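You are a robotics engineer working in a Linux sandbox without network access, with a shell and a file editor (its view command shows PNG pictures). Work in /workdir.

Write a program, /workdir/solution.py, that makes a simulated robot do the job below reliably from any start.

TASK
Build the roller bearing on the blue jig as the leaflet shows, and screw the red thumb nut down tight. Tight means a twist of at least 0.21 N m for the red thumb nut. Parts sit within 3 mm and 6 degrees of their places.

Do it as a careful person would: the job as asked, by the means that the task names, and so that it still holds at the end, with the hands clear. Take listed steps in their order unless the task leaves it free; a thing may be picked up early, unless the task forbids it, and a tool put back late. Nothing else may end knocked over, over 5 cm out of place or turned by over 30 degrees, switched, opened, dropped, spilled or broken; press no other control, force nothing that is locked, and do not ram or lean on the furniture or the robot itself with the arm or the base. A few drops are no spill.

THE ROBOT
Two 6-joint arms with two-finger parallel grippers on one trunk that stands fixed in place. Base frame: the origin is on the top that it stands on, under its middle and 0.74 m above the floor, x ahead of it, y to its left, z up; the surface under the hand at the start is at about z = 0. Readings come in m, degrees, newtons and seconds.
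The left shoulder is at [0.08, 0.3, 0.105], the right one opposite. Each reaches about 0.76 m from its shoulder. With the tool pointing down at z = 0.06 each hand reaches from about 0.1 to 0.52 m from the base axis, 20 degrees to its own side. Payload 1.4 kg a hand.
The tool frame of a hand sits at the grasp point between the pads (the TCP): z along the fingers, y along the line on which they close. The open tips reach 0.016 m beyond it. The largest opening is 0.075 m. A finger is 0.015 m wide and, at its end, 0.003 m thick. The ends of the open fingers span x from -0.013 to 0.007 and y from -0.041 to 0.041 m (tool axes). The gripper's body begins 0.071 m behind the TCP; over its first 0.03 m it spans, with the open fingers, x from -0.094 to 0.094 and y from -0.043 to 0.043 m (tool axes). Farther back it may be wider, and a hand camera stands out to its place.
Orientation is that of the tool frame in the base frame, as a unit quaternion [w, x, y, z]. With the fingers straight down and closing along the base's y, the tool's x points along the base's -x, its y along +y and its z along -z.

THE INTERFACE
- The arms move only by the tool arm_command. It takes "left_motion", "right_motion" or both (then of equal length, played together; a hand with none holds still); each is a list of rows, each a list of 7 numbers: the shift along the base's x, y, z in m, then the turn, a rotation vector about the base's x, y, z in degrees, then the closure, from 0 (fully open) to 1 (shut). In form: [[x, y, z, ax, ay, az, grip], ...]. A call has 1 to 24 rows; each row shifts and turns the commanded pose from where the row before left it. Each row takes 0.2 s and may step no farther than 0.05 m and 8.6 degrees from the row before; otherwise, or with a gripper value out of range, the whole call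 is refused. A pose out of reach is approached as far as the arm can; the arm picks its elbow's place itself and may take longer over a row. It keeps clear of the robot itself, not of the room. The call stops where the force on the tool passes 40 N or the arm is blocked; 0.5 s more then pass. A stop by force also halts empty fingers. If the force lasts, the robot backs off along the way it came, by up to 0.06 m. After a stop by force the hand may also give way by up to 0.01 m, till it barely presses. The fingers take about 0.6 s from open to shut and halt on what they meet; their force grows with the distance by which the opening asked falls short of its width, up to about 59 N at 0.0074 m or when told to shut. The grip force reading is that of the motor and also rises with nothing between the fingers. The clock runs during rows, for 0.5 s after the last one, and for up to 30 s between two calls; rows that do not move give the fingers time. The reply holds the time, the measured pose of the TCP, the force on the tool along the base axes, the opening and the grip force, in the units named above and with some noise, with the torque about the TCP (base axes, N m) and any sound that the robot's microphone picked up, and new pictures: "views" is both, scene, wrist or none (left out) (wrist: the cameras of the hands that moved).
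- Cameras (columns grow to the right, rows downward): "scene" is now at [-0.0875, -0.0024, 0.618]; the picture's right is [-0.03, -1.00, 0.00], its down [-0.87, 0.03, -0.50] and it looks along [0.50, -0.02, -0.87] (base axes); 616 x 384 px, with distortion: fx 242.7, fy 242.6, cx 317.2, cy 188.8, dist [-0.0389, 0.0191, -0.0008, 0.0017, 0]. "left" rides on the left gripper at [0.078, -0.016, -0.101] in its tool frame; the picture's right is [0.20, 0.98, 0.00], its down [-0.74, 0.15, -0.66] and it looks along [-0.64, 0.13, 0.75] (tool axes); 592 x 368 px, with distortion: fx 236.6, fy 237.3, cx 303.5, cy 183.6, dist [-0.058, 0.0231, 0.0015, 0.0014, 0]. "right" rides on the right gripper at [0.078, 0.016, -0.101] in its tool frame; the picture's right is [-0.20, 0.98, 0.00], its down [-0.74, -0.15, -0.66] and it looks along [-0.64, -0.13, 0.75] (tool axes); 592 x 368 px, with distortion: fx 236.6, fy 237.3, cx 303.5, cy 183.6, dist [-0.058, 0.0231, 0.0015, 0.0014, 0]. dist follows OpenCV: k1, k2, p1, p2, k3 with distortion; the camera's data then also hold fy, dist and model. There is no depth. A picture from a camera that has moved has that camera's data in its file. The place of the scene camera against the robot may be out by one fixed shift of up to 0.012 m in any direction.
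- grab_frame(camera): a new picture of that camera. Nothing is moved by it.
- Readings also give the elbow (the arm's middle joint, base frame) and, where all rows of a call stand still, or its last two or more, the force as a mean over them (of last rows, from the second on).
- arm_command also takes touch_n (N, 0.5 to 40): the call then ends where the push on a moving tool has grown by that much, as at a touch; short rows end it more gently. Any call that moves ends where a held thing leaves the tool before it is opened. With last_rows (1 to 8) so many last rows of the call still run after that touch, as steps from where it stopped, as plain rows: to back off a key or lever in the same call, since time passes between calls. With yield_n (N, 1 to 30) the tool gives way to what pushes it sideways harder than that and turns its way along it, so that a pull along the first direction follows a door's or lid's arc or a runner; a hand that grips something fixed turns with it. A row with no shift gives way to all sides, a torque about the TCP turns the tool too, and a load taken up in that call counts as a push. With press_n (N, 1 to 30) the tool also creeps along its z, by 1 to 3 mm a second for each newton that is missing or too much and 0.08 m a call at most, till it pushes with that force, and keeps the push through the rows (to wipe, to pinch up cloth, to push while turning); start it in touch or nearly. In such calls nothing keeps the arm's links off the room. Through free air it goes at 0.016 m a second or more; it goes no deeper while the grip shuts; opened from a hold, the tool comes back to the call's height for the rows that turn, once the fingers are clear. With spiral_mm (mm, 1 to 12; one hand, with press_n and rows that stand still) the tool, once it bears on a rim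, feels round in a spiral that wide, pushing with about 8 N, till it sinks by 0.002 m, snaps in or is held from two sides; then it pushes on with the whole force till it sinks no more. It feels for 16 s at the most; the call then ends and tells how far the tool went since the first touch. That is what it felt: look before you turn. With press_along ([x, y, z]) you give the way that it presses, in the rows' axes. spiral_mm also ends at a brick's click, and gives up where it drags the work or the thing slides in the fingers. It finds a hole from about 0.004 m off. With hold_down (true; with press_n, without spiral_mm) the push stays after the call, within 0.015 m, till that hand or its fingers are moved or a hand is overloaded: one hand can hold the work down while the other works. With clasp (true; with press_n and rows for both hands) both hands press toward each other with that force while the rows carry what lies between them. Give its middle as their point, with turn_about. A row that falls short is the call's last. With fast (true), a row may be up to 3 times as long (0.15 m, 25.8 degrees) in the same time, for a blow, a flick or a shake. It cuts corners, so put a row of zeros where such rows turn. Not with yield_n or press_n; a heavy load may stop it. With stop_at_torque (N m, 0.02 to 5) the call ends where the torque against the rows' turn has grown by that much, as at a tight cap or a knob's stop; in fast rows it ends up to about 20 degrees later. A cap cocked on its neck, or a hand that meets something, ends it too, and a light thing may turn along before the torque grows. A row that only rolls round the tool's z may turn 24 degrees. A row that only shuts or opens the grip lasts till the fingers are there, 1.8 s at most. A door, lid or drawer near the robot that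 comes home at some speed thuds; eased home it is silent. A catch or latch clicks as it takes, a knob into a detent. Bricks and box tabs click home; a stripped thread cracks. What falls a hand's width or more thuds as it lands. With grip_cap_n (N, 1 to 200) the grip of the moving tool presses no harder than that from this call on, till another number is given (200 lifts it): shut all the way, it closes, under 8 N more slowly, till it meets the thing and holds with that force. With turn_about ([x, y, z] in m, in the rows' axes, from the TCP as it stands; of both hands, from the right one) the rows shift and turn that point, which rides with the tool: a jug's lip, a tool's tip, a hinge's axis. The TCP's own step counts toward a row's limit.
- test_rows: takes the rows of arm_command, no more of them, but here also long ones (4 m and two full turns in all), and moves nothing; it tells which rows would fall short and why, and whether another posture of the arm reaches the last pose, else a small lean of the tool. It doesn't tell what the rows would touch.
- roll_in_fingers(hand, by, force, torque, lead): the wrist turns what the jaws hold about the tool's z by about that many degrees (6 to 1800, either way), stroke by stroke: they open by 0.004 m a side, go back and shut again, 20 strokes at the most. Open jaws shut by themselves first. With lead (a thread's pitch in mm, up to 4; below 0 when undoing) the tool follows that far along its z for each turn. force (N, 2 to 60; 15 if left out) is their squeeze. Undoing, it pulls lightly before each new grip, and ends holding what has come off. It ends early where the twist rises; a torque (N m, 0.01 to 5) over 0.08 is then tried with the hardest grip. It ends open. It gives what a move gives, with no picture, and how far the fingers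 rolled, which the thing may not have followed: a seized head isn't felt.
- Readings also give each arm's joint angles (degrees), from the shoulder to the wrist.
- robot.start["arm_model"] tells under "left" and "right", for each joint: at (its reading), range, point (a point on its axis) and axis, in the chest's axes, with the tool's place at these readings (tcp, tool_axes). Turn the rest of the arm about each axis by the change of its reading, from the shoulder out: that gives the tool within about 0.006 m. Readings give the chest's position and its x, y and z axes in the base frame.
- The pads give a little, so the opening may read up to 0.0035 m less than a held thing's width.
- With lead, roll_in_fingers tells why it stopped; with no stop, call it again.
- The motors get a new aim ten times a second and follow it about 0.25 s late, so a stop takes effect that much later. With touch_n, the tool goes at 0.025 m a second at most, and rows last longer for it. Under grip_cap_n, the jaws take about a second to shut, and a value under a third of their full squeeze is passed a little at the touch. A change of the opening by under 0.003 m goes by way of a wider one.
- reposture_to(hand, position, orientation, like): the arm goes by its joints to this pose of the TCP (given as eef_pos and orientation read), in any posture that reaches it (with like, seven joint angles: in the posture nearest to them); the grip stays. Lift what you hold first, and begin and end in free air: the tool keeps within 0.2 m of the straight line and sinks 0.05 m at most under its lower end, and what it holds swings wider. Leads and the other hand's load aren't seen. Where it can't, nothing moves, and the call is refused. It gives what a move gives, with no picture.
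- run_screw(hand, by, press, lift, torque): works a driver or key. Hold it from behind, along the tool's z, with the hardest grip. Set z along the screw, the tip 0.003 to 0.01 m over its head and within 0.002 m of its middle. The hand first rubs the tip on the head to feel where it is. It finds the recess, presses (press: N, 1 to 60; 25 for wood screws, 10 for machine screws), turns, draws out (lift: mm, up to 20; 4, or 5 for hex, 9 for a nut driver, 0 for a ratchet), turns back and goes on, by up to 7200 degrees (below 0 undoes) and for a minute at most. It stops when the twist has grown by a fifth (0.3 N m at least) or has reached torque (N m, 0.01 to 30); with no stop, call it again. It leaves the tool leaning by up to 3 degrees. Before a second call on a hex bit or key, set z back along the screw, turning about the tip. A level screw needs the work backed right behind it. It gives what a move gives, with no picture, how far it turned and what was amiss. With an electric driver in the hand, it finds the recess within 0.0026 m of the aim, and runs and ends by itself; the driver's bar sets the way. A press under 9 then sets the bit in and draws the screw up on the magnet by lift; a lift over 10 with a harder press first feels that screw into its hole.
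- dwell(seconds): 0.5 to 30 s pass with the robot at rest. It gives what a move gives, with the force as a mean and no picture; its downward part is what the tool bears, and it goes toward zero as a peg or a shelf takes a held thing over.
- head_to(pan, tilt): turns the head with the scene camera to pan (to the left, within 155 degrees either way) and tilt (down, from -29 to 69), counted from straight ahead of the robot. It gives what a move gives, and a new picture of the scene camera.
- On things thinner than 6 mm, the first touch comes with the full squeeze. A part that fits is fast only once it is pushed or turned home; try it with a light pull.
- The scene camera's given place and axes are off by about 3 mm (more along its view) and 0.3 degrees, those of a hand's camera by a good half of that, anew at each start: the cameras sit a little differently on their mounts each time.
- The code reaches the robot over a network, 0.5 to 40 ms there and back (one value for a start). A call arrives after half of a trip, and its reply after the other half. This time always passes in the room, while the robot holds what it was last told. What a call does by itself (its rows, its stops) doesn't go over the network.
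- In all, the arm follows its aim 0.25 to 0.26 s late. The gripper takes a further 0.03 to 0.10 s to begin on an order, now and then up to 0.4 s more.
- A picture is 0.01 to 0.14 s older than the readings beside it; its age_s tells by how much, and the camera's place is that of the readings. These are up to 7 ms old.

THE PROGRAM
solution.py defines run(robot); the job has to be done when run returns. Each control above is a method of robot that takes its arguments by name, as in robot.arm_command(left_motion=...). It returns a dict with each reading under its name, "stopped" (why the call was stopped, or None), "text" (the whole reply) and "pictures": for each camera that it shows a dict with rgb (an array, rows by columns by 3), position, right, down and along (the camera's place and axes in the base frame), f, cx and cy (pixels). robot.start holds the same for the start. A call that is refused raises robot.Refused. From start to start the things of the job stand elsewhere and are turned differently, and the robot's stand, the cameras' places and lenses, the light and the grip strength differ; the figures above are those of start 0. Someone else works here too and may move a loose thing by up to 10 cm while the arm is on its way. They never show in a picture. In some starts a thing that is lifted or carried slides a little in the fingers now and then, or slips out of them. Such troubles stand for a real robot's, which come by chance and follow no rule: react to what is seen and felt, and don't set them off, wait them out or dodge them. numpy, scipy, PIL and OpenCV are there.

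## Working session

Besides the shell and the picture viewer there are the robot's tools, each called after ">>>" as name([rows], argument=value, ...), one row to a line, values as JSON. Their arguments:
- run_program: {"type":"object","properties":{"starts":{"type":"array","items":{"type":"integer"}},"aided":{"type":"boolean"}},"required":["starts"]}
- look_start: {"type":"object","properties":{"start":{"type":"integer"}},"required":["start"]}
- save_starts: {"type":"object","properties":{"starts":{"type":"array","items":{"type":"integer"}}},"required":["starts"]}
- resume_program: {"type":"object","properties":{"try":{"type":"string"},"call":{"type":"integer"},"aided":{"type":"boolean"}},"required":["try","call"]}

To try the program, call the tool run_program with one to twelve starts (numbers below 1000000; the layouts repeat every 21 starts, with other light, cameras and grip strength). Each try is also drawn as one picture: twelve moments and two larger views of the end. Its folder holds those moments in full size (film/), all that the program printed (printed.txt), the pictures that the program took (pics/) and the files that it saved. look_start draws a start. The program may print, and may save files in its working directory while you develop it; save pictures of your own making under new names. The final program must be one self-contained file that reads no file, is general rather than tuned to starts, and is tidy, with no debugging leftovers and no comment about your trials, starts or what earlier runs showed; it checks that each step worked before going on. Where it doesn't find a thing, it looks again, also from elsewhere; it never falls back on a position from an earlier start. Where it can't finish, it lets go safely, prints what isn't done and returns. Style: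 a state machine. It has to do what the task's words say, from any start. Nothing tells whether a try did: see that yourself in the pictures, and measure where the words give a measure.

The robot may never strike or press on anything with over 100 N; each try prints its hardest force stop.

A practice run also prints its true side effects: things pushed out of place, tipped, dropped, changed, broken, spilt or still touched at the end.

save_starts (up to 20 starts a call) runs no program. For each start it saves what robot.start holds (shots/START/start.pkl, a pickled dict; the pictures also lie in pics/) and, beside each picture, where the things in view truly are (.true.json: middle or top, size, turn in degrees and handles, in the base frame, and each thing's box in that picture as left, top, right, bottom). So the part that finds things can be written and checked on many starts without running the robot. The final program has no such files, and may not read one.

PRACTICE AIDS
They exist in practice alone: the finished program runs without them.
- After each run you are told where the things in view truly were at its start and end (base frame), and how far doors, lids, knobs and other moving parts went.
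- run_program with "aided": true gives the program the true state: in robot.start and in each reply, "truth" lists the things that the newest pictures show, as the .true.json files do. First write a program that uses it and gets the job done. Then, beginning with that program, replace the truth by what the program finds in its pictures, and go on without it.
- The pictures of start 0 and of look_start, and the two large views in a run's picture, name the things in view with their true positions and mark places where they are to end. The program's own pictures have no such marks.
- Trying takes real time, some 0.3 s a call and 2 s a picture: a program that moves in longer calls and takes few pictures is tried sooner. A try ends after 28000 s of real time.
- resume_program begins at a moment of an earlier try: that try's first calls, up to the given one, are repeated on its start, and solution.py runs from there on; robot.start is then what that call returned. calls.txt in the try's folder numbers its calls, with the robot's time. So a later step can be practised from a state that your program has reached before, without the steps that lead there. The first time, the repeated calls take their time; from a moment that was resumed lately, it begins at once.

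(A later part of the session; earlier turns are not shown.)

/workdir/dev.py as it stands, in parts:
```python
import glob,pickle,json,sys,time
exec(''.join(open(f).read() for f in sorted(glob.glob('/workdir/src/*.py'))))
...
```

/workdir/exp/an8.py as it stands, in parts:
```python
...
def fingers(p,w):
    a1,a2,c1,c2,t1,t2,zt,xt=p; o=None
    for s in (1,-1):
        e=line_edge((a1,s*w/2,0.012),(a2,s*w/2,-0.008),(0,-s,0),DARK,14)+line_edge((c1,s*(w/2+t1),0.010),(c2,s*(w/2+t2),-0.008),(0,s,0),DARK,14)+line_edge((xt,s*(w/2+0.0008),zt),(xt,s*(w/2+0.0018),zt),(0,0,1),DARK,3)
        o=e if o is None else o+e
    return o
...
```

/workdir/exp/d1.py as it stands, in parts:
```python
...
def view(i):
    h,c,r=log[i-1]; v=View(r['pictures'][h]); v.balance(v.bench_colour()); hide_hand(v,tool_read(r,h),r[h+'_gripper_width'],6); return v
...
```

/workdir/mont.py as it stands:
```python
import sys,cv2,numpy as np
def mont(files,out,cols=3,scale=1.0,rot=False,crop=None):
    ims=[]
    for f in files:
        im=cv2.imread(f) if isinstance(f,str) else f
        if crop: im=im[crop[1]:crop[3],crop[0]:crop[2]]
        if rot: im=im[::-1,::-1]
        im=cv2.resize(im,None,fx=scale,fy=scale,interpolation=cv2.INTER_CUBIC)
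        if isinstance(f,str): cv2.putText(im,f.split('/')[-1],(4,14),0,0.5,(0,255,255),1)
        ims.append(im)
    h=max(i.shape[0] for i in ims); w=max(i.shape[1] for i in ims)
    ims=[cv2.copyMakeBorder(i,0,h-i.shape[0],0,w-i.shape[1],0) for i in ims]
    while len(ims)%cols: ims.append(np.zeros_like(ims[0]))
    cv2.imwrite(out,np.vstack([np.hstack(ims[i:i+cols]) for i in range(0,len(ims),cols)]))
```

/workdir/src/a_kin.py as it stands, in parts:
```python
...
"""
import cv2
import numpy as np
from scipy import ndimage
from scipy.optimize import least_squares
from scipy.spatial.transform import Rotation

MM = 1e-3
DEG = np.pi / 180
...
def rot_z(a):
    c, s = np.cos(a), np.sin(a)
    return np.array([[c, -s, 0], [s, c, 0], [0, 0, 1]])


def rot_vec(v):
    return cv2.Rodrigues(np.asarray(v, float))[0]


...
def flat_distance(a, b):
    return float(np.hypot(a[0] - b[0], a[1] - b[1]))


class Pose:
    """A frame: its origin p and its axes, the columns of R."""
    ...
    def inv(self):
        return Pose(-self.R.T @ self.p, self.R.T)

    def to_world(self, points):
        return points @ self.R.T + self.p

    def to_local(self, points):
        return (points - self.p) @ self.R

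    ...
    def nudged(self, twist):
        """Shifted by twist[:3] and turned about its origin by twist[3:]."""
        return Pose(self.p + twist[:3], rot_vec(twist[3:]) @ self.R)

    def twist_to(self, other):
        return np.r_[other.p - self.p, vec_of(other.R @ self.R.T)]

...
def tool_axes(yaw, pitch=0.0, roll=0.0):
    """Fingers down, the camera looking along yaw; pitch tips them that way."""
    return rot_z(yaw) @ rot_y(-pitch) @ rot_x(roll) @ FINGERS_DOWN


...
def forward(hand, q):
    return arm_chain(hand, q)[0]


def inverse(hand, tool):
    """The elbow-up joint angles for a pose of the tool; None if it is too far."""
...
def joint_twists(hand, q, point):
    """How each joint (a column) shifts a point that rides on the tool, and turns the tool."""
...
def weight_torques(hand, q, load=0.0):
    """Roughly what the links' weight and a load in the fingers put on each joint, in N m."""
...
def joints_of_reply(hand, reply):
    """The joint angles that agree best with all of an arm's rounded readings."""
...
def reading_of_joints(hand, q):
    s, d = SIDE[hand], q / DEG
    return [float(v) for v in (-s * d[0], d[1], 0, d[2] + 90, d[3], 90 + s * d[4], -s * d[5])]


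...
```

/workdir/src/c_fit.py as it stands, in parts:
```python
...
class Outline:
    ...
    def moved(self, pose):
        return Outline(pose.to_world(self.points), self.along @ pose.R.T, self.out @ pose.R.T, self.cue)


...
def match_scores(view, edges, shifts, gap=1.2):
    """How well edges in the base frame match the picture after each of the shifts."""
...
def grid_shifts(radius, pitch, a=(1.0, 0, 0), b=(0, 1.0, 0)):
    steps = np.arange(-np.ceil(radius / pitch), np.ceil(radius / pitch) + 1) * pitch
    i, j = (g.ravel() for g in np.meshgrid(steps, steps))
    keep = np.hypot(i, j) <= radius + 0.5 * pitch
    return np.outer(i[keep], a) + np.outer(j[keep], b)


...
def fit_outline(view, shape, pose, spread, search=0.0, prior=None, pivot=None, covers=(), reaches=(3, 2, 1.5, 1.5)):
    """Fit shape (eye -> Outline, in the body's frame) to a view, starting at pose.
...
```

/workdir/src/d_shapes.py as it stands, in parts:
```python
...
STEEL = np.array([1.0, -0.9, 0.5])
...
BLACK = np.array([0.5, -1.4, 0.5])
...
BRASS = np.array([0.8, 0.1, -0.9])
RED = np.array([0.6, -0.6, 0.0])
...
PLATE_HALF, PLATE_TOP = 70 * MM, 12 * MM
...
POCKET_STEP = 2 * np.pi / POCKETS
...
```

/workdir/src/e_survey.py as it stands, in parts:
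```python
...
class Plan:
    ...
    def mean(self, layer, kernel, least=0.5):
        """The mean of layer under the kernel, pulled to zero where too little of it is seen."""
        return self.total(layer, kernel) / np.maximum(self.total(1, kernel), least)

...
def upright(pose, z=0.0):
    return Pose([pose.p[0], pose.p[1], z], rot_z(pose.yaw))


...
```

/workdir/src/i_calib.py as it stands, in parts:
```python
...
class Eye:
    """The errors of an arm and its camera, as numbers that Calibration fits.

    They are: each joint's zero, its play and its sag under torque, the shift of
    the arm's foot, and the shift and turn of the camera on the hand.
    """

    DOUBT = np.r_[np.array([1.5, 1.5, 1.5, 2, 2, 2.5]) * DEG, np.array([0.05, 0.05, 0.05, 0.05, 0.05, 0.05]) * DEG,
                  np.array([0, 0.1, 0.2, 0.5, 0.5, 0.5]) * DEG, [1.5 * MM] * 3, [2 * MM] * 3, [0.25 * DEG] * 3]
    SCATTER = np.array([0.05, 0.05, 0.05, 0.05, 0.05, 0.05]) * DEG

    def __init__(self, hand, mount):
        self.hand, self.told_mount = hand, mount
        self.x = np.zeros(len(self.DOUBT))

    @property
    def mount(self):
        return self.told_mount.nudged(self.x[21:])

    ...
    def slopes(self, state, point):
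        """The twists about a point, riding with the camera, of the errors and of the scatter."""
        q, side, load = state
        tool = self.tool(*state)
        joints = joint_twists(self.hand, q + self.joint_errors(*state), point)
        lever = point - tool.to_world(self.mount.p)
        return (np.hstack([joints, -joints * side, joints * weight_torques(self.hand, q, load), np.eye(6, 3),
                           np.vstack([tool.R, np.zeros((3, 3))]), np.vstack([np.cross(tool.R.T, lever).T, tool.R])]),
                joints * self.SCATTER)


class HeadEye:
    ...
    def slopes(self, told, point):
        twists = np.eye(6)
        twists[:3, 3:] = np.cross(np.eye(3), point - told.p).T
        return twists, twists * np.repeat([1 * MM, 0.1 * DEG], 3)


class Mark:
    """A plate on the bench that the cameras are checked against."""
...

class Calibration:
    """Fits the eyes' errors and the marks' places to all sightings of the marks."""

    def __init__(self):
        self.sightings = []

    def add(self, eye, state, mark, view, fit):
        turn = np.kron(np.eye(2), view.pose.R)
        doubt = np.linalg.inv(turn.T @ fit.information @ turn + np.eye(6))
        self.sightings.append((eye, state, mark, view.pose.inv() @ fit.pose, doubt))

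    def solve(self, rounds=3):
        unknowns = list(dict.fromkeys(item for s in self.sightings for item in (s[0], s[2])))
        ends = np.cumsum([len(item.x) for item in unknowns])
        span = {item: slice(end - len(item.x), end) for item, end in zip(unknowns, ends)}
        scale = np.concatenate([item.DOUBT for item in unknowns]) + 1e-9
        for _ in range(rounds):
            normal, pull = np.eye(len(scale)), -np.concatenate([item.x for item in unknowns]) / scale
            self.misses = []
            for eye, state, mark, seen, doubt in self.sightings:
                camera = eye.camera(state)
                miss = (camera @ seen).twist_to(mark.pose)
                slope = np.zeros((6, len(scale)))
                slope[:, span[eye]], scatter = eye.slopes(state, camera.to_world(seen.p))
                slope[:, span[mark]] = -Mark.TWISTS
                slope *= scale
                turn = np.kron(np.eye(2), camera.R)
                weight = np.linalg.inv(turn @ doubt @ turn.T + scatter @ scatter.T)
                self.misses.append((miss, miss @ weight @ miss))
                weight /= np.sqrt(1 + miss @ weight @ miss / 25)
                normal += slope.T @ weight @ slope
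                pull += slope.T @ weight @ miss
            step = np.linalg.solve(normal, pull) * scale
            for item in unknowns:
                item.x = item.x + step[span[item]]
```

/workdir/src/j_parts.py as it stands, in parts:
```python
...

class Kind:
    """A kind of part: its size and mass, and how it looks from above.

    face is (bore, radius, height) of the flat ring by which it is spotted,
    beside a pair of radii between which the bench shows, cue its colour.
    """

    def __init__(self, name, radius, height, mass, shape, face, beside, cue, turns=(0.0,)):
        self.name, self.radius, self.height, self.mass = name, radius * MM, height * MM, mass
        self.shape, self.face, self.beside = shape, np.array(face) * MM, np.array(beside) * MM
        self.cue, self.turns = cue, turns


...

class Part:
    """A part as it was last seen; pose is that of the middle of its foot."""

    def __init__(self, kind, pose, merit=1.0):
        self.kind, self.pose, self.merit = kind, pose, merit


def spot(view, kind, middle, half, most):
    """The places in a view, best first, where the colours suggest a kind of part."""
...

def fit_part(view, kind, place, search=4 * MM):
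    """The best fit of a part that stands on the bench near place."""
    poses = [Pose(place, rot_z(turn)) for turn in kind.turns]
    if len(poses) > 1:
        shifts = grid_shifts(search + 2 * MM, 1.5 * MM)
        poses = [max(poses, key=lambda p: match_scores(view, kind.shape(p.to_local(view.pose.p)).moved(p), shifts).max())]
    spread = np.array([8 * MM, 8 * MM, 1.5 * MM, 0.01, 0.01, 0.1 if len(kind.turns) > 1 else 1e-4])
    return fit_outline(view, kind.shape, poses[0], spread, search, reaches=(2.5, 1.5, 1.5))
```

```bash
cd /workdir && cat > src/h_arm.py <<'E'


# --------------------------------------------------------------------------
# Moving an arm
# --------------------------------------------------------------------------

FULL_OPENING = 0.075
PLAY = np.array([0.17, 0.05, 0.05, 0.06, 0.12, 0.18]) * DEG
DRAG = np.array([0.33, 0.1, 0.85, 0.75, 0.75, 0.65]) * DEG
DRAG_PER_TORQUE = np.array([0, 0.12, 0, 0, 0, 0]) * DEG
STIFFNESS = np.array([80, 80, 80, 10, 10, 10])
BRISK, GENTLE, SLOW = 0.045, 0.012, 0.004


class Setback(Exception):
    """Something did not go as planned; the job takes stock and goes on."""


class Arm:
    """One arm in terms of its motors' angles.

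    Friction holds each joint short of its aim, so the aim is set ahead by a
    lead that is learnt on the way.  side tells on which side of its play each
    joint rests, load is the mass in the fingers.
    """

    def __init__(self, robot, name):
        self.robot, self.name = robot, name
        self.reply = robot.start
        self.q = joints_of_reply(name, self.reply)
        self.aim, self.side, self.load, self.grip = None, np.zeros(6), 0.0, 0.0
        self.learnt = np.zeros((2, 6))

    @property
    def opening(self):
        return self.reply[self.name + "_gripper_width"]

    @property
    def state(self):
        return self.q, self.side, self.load

    def note(self, reply, passed=()):
        """Take in a reply, after a move through the postures passed."""
        self.reply = reply
        for q in list(passed) + [joints_of_reply(self.name, reply)]:
            self.side = np.clip(self.side + (q - self.q) / PLAY, -1, 1)
            self.q = q

    def lead(self, q, way):
        """How far the aim lies ahead of q for joints that go that way (1 or -1; 0 to rest)."""
        own = weight_torques(self.name, q)
        drag = DRAG + DRAG_PER_TORQUE * np.abs(own) + (self.learnt[0] - self.learnt[1]) / 2
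        return way * drag + self.learnt.mean(0) - (weight_torques(self.name, q, self.load) - own) / STIFFNESS

    def learn(self, goal, way):
        miss = np.clip(goal - self.q, -0.8 * DEG, 0.8 * DEG)
        self.learnt = np.clip(self.learnt + 0.4 * miss * np.array([way > 0, way < 0]), -1.2 * DEG, 1.2 * DEG)

    def fix_aim(self):
        """Make the aim known again, after a call that ended at a place of its own choice."""
        self.aim = self.q + self.lead(self.q, 0)
        tool = forward(self.name, self.aim)
        x, y, z, w = Rotation.from_matrix(tool.R).as_quat()
        self.note(self.robot.reposture_to(hand=self.name, position=tool.p.tolist(), orientation=[w, x, y, z],
                                          like=reading_of_joints(self.name, self.aim)))

    def send(self, aims, grips=None, passed=(), look=False, **options):
        """Play a row for each aim; raises Setback if the call ends early."""
        poses = [forward(self.name, q) for q in [self.aim] + aims]
        grips = grips or [self.grip] * len(aims)
        rows = [[*(a.twist_to(b) / np.repeat([1, DEG], 3)).tolist(), float(grip)]
                for a, b, grip in zip(poses, poses[1:], grips)]
        self.aim, self.grip = aims[-1], grips[-1]
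        for first in range(0, len(rows), 24):
            if look and first + 24 >= len(rows):
                options["views"] = "wrist"
            reply = self.robot.arm_command(**{self.name + "_motion": rows[first:first + 24]}, **options)
            stop = reply["stopped"] or next((key for key in reply if "out of reach" in key), None)
            if stop:
                self.aim = None
                self.note(reply)
                raise Setback(f"the {self.name} arm stopped: {stop}")
        self.note(reply, passed)

    def rows_to(self, a, b, pace=BRISK):
        """Aims from a (left out) to b, each within the limits of a row."""
        count = 1
        while True:
            aims = [a + (b - a) * k / count for k in range(count + 1)]
            poses = [forward(self.name, q) for q in aims]
            steps = np.linalg.norm(np.reshape([p.twist_to(n) for p, n in zip(poses, poses[1:])], (-1, 2, 3)), axis=2)
            excess = (steps / [pace, 8.4 * DEG]).max()
            if excess <= 1:
                return aims[1:]
            count = max(count + 1, int(count * excess))

    def follow(self, legs, opening=None, settle=1, look=False, learn=True):
        """Go by straight joint moves through legs, a list of (posture, pace).

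        After settle rows of rest the aim is drawn back, which stops all creep.
        """
        if self.aim is None:
            self.fix_aim()
        aims, q, way, run = [self.aim], self.q, np.zeros(6), np.zeros(6)
        for goal, pace in legs:
            way = np.where(np.abs(goal - q) > 0.08 * DEG, np.sign(goal - q), way)
            run = np.where(run * (goal - q) > 0, run, 0) + goal - q
            start = q + self.lead(q, way)
            if pace < BRISK and np.abs(start - aims[-1]).max() > 0.5 * DEG:
                aims += self.rows_to(aims[-1], start)
            aims += self.rows_to(aims[-1], goal + self.lead(goal, way), pace)
            q = goal
        if settle:
            aims += aims[-1:] * settle + [q + self.lead(q, 0.3 * way)]
        grips = None if opening is None else [1 - opening / FULL_OPENING] * (len(aims) - 1)
        self.send(aims[1:], grips, [goal for goal, _ in legs[:-1]], look)
        if settle and learn:
            self.learn(q, way * (np.abs(run) > 0.5 * DEG))

    def trim(self, goal, way):
        """Bring the joints for which way is not 0 closely to goal, with a run-up that way."""
        def aim(direction, ahead):
            return np.where(way, goal + way * ahead * DEG + self.lead(goal, direction * way), self.aim)
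        back = np.where(way * (goal - self.q) > 0.7 * DEG, self.q, np.where(way, goal - way * 0.7 * DEG, self.q))
        aims = [aim(-1, -0.7)] * 2 * bool((back != self.q).any()) + [aim(1, -0.2), aim(1, 0), aim(1, 0), aim(1, 0), aim(0.3, 0)]
        self.send(aims, passed=[back])
        self.learn(goal, way)

    def set_opening(self, opening, look=False):
        self.send([self.aim], [1 - opening / FULL_OPENING], look=look)
E
python3 - <<'E'
s=open('/workdir/src/i_calib.py').read()
a=s.index('class Calibration')
s=s[:a]+'''class Calibration:
    """Fits the eyes' errors and the marks' places to all sightings of the marks."""

    def __init__(self, unknowns):
        ends = np.cumsum([len(item.x) for item in unknowns])
        self.spans = [(item, slice(end - len(item.x), end)) for item, end in zip(unknowns, ends)]
        self.scale = np.concatenate([item.DOUBT for item in unknowns]) + 1e-9
        self.sightings, self.terms = [], []

    def term(self, eye, state, mark, seen, doubt):
        """What a sighting adds to the normal equations, around the present values."""
        camera, span = eye.camera(state), dict(self.spans)
        miss = (camera @ seen).twist_to(mark.pose)
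        slope = np.zeros((6, len(self.scale)))
        slope[:, span[eye]], scatter = eye.slopes(state, camera.to_world(seen.p))
        slope[:, span[mark]] = -Mark.TWISTS
        turn = np.kron(np.eye(2), camera.R)
        weight = np.linalg.inv(turn @ doubt @ turn.T + scatter @ scatter.T)
        settled = len(self.terms) == len(self.sightings) or sum(s[0] is eye for s in self.sightings) > 8
        weight /= np.sqrt(1 + settled * miss @ weight @ miss / 25)
        wanted = miss + slope @ np.concatenate([item.x for item, _ in self.spans])
        slope *= self.scale
        return np.c_[slope.T @ weight @ slope, slope.T @ weight @ wanted]

    def add(self, eye, state, mark, view, fit):
        turn = np.kron(np.eye(2), view.pose.R)
        doubt = np.linalg.inv(turn.T @ fit.information @ turn + np.eye(6))
        self.sightings.append((eye, state, mark, view.pose.inv() @ fit.pose, doubt))
        self.terms.append(self.term(*self.sightings[-1]))
        self.solve()

    def solve(self):
        total = np.sum(self.terms, axis=0)
        x = np.linalg.solve(total[:, :-1] + np.eye(len(total)), total[:, -1]) * self.scale
        for item, span in self.spans:
            item.x = x[span]

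    def refine(self, rounds=2):
        for _ in range(rounds if self.sightings else 0):
            self.terms = [self.term(*sighting) for sighting in self.sightings]
            self.solve()
'''
s=s.replace("[2 * MM] * 3, [0.25 * DEG] * 3]","[0.3 * MM] * 3, [0.25 * DEG] * 3]")
s=s.replace("return self.told_mount.nudged(self.x[21:])","return Pose(self.x[21:24], rot_vec(self.x[24:])) @ self.first_mount").replace("self.hand, self.told_mount = hand, mount","self.hand, self.first_mount = hand, mount")
s=s.replace("lever = point - tool.to_world(self.mount.p)","lever = point - tool.p")
open('/workdir/src/i_calib.py','w').write(s)

s=open('/workdir/src/j_parts.py').read()
a=s.index('class Kind'); b=s.index('class Part')
s=s[:a]+'''@dataclass(eq=False)
class Kind:
    """A kind of part.  Lengths are given in mm."""

    name: str
    shape: object   # its outline, see fit_outline
    cue: object     # its colour against the bench
    mass: float
    size: tuple     # radius and height
    face: tuple     # bore, radius and height of the flat ring by which it is spotted
    beside: tuple   # radii between which the bench shows around that ring
    pinch: tuple    # where the pads hold it: ahead of its axis, beside it, above its foot
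    widths: tuple   # the opening on the way to it, the least and the most when it is held
    levels: tuple   # its foot above the jig's plate: where it enters, is let go, and is seated
    turn: float = 0.0   # after what turn it looks the same; 0 if it is round

    def __post_init__(self):
        for name in ("size", "face", "beside", "pinch", "widths", "levels"):
            setattr(self, name, np.array(getattr(self, name)) * MM)
        self.radius, self.height = self.size
        self.entry, self.release, self.seat = self.levels + PLATE_TOP


INNER = Kind("inner ring", inner_ring_shape, STEEL, 0.29, (32.5, 31), (23, 28.5, 31), (35, 42),
             (0, 0, 17), (75, 53, 60), (44.5, 0, 0))
CAGE = Kind("cage", cage_shape, BRASS, 0.15, (41.5, 27), (32, 43, 12), (54, 62),
            (27.4, 0, 15), (75, 57, 67), (5, 0, 0), POCKET_STEP)
ROLLER = Kind("roller", roller_shape, STEEL, 0.035, (7.5, 25), (0, 6, 25), (11, 17),
              (0, 0, 21), (32, 10, 16), (27, 17, 5))
OUTER = Kind("outer ring", outer_ring_shape, STEEL, 0.47, (50, 36), (45, 49.5, 36), (53, 59),
             (0, 47.2, 27), (26, 1.5, 8), (30, 10, 0))
ANGLE = Kind("angle ring", angle_ring_shape, STEEL, 0.14, (32.5, 14), (23, 30, 12), (36, 43),
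             (0, 0, 11.5), (75, 50, 66), (44.5, 31, 31))
DISC = Kind("clamp disc", disc_shape, BLACK, 0.17, (27, 10), (6, 23, 8), (32, 38),
            (0, 0, 7.5), (72, 48, 55), (69, 45, 45))
NUT = Kind("thumb nut", nut_shape, RED, 0.03, (16, 16), (5, 14, 12), (24, 30),
           (0, 0, 9), (50, 26, 34), (69, 69, 55))
KINDS = (OUTER, CAGE, INNER, ANGLE, DISC, NUT, ROLLER)


'''+s[b:]
a=s.index('def fit_part')
s=s[:a]+'''def fit_part(view, kind, place, search=4 * MM):
    """The best fit of a part that stands on the bench near place."""
    pose = Pose(place)
    if kind.turn:
        shifts = grid_shifts(search + 2 * MM, 1.5 * MM)
        pose = max((Pose(place, rot_z(turn)) for turn in np.arange(0, kind.turn, 5 * DEG)),
                   key=lambda p: match_scores(view, kind.shape(p.to_local(view.pose.p)).moved(p), shifts).max())
    depth = 1.5 * MM if kind.radius > 0.02 else 0.1 * MM
    spread = np.array([8 * MM, 8 * MM, depth, 0.005, 0.005, 0.1 if kind.turn else 1e-4])
    return fit_outline(view, kind.shape, pose, spread, search, reaches=(2.5, 1.5, 1.5))


def find_parts(view, kinds, middle, half, taken):
    """The parts of these kinds that a view shows around middle; taken(place) rules a place out."""
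    found = []
    for kind in kinds:
        places = [place for place, _ in spot(view, kind, middle, half, 40) if not taken(place)]
        if kind is ROLLER:
            places = [p for p in places if all(flat_distance(p, big.pose.p) > big.kind.radius + 0.012 for big in found)]
        for place in places[:20 if kind is ROLLER else 3]:
            fit = fit_part(view, kind, place)
            if fit.support > (0.85 if kind is ROLLER else 0.72) and fit.count >= 14:
                found.append(Part(kind, upright(fit.pose), fit.support * min(1, fit.count / 24)))
    return distinct(found)


def distinct(parts):
    """Of parts that would stand in the same place, the one that was seen best."""
    kept = []
    for part in sorted(parts, key=lambda p: (p.kind is ROLLER, -p.merit)):
        if all(flat_distance(part.pose.p, other.pose.p) > part.kind.radius + other.kind.radius for other in kept):
            kept.append(part)
    return kept
'''
open('/workdir/src/j_parts.py','w').write(s)
s=open('/workdir/src/a_kin.py').read()
s=s.replace("import cv2\n","from dataclasses import dataclass\n\nimport cv2\n").replace("from scipy.optimize import least_squares\n","")
open('/workdir/src/a_kin.py','w').write(s)
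s=open('/workdir/dev.py').read()
s=s.replace("import glob,","from scipy.optimize import least_squares\nimport glob,")
open('/workdir/dev.py','w').write(s)
E
python3 - <<'E'
import sys; sys.path.insert(0,'/workdir')
from dev import *
# sign check of weight torque: positive J2 lowers the arm
q=inverse('left',Pose([0.4,0.3,0.1],tool_axes(0))); print(weight_torques('left',q), joint_twists('left',q,forward('left',q).p).round(3))
E
```

```text
[-0.      8.8756  5.2018 -0.1177 -0.     -0.    ] [[-0.    -0.005 -0.244 -0.24   0.     0.   ]
 [ 0.34   0.     0.     0.     0.166  0.044]
 [ 0.    -0.32  -0.208  0.044 -0.     0.   ]
 [ 0.     0.     0.     0.     1.    -0.   ]
 [ 0.     1.     1.     1.    -0.     0.   ]
 [ 1.     0.     0.     0.     0.    -1.   ]]
```

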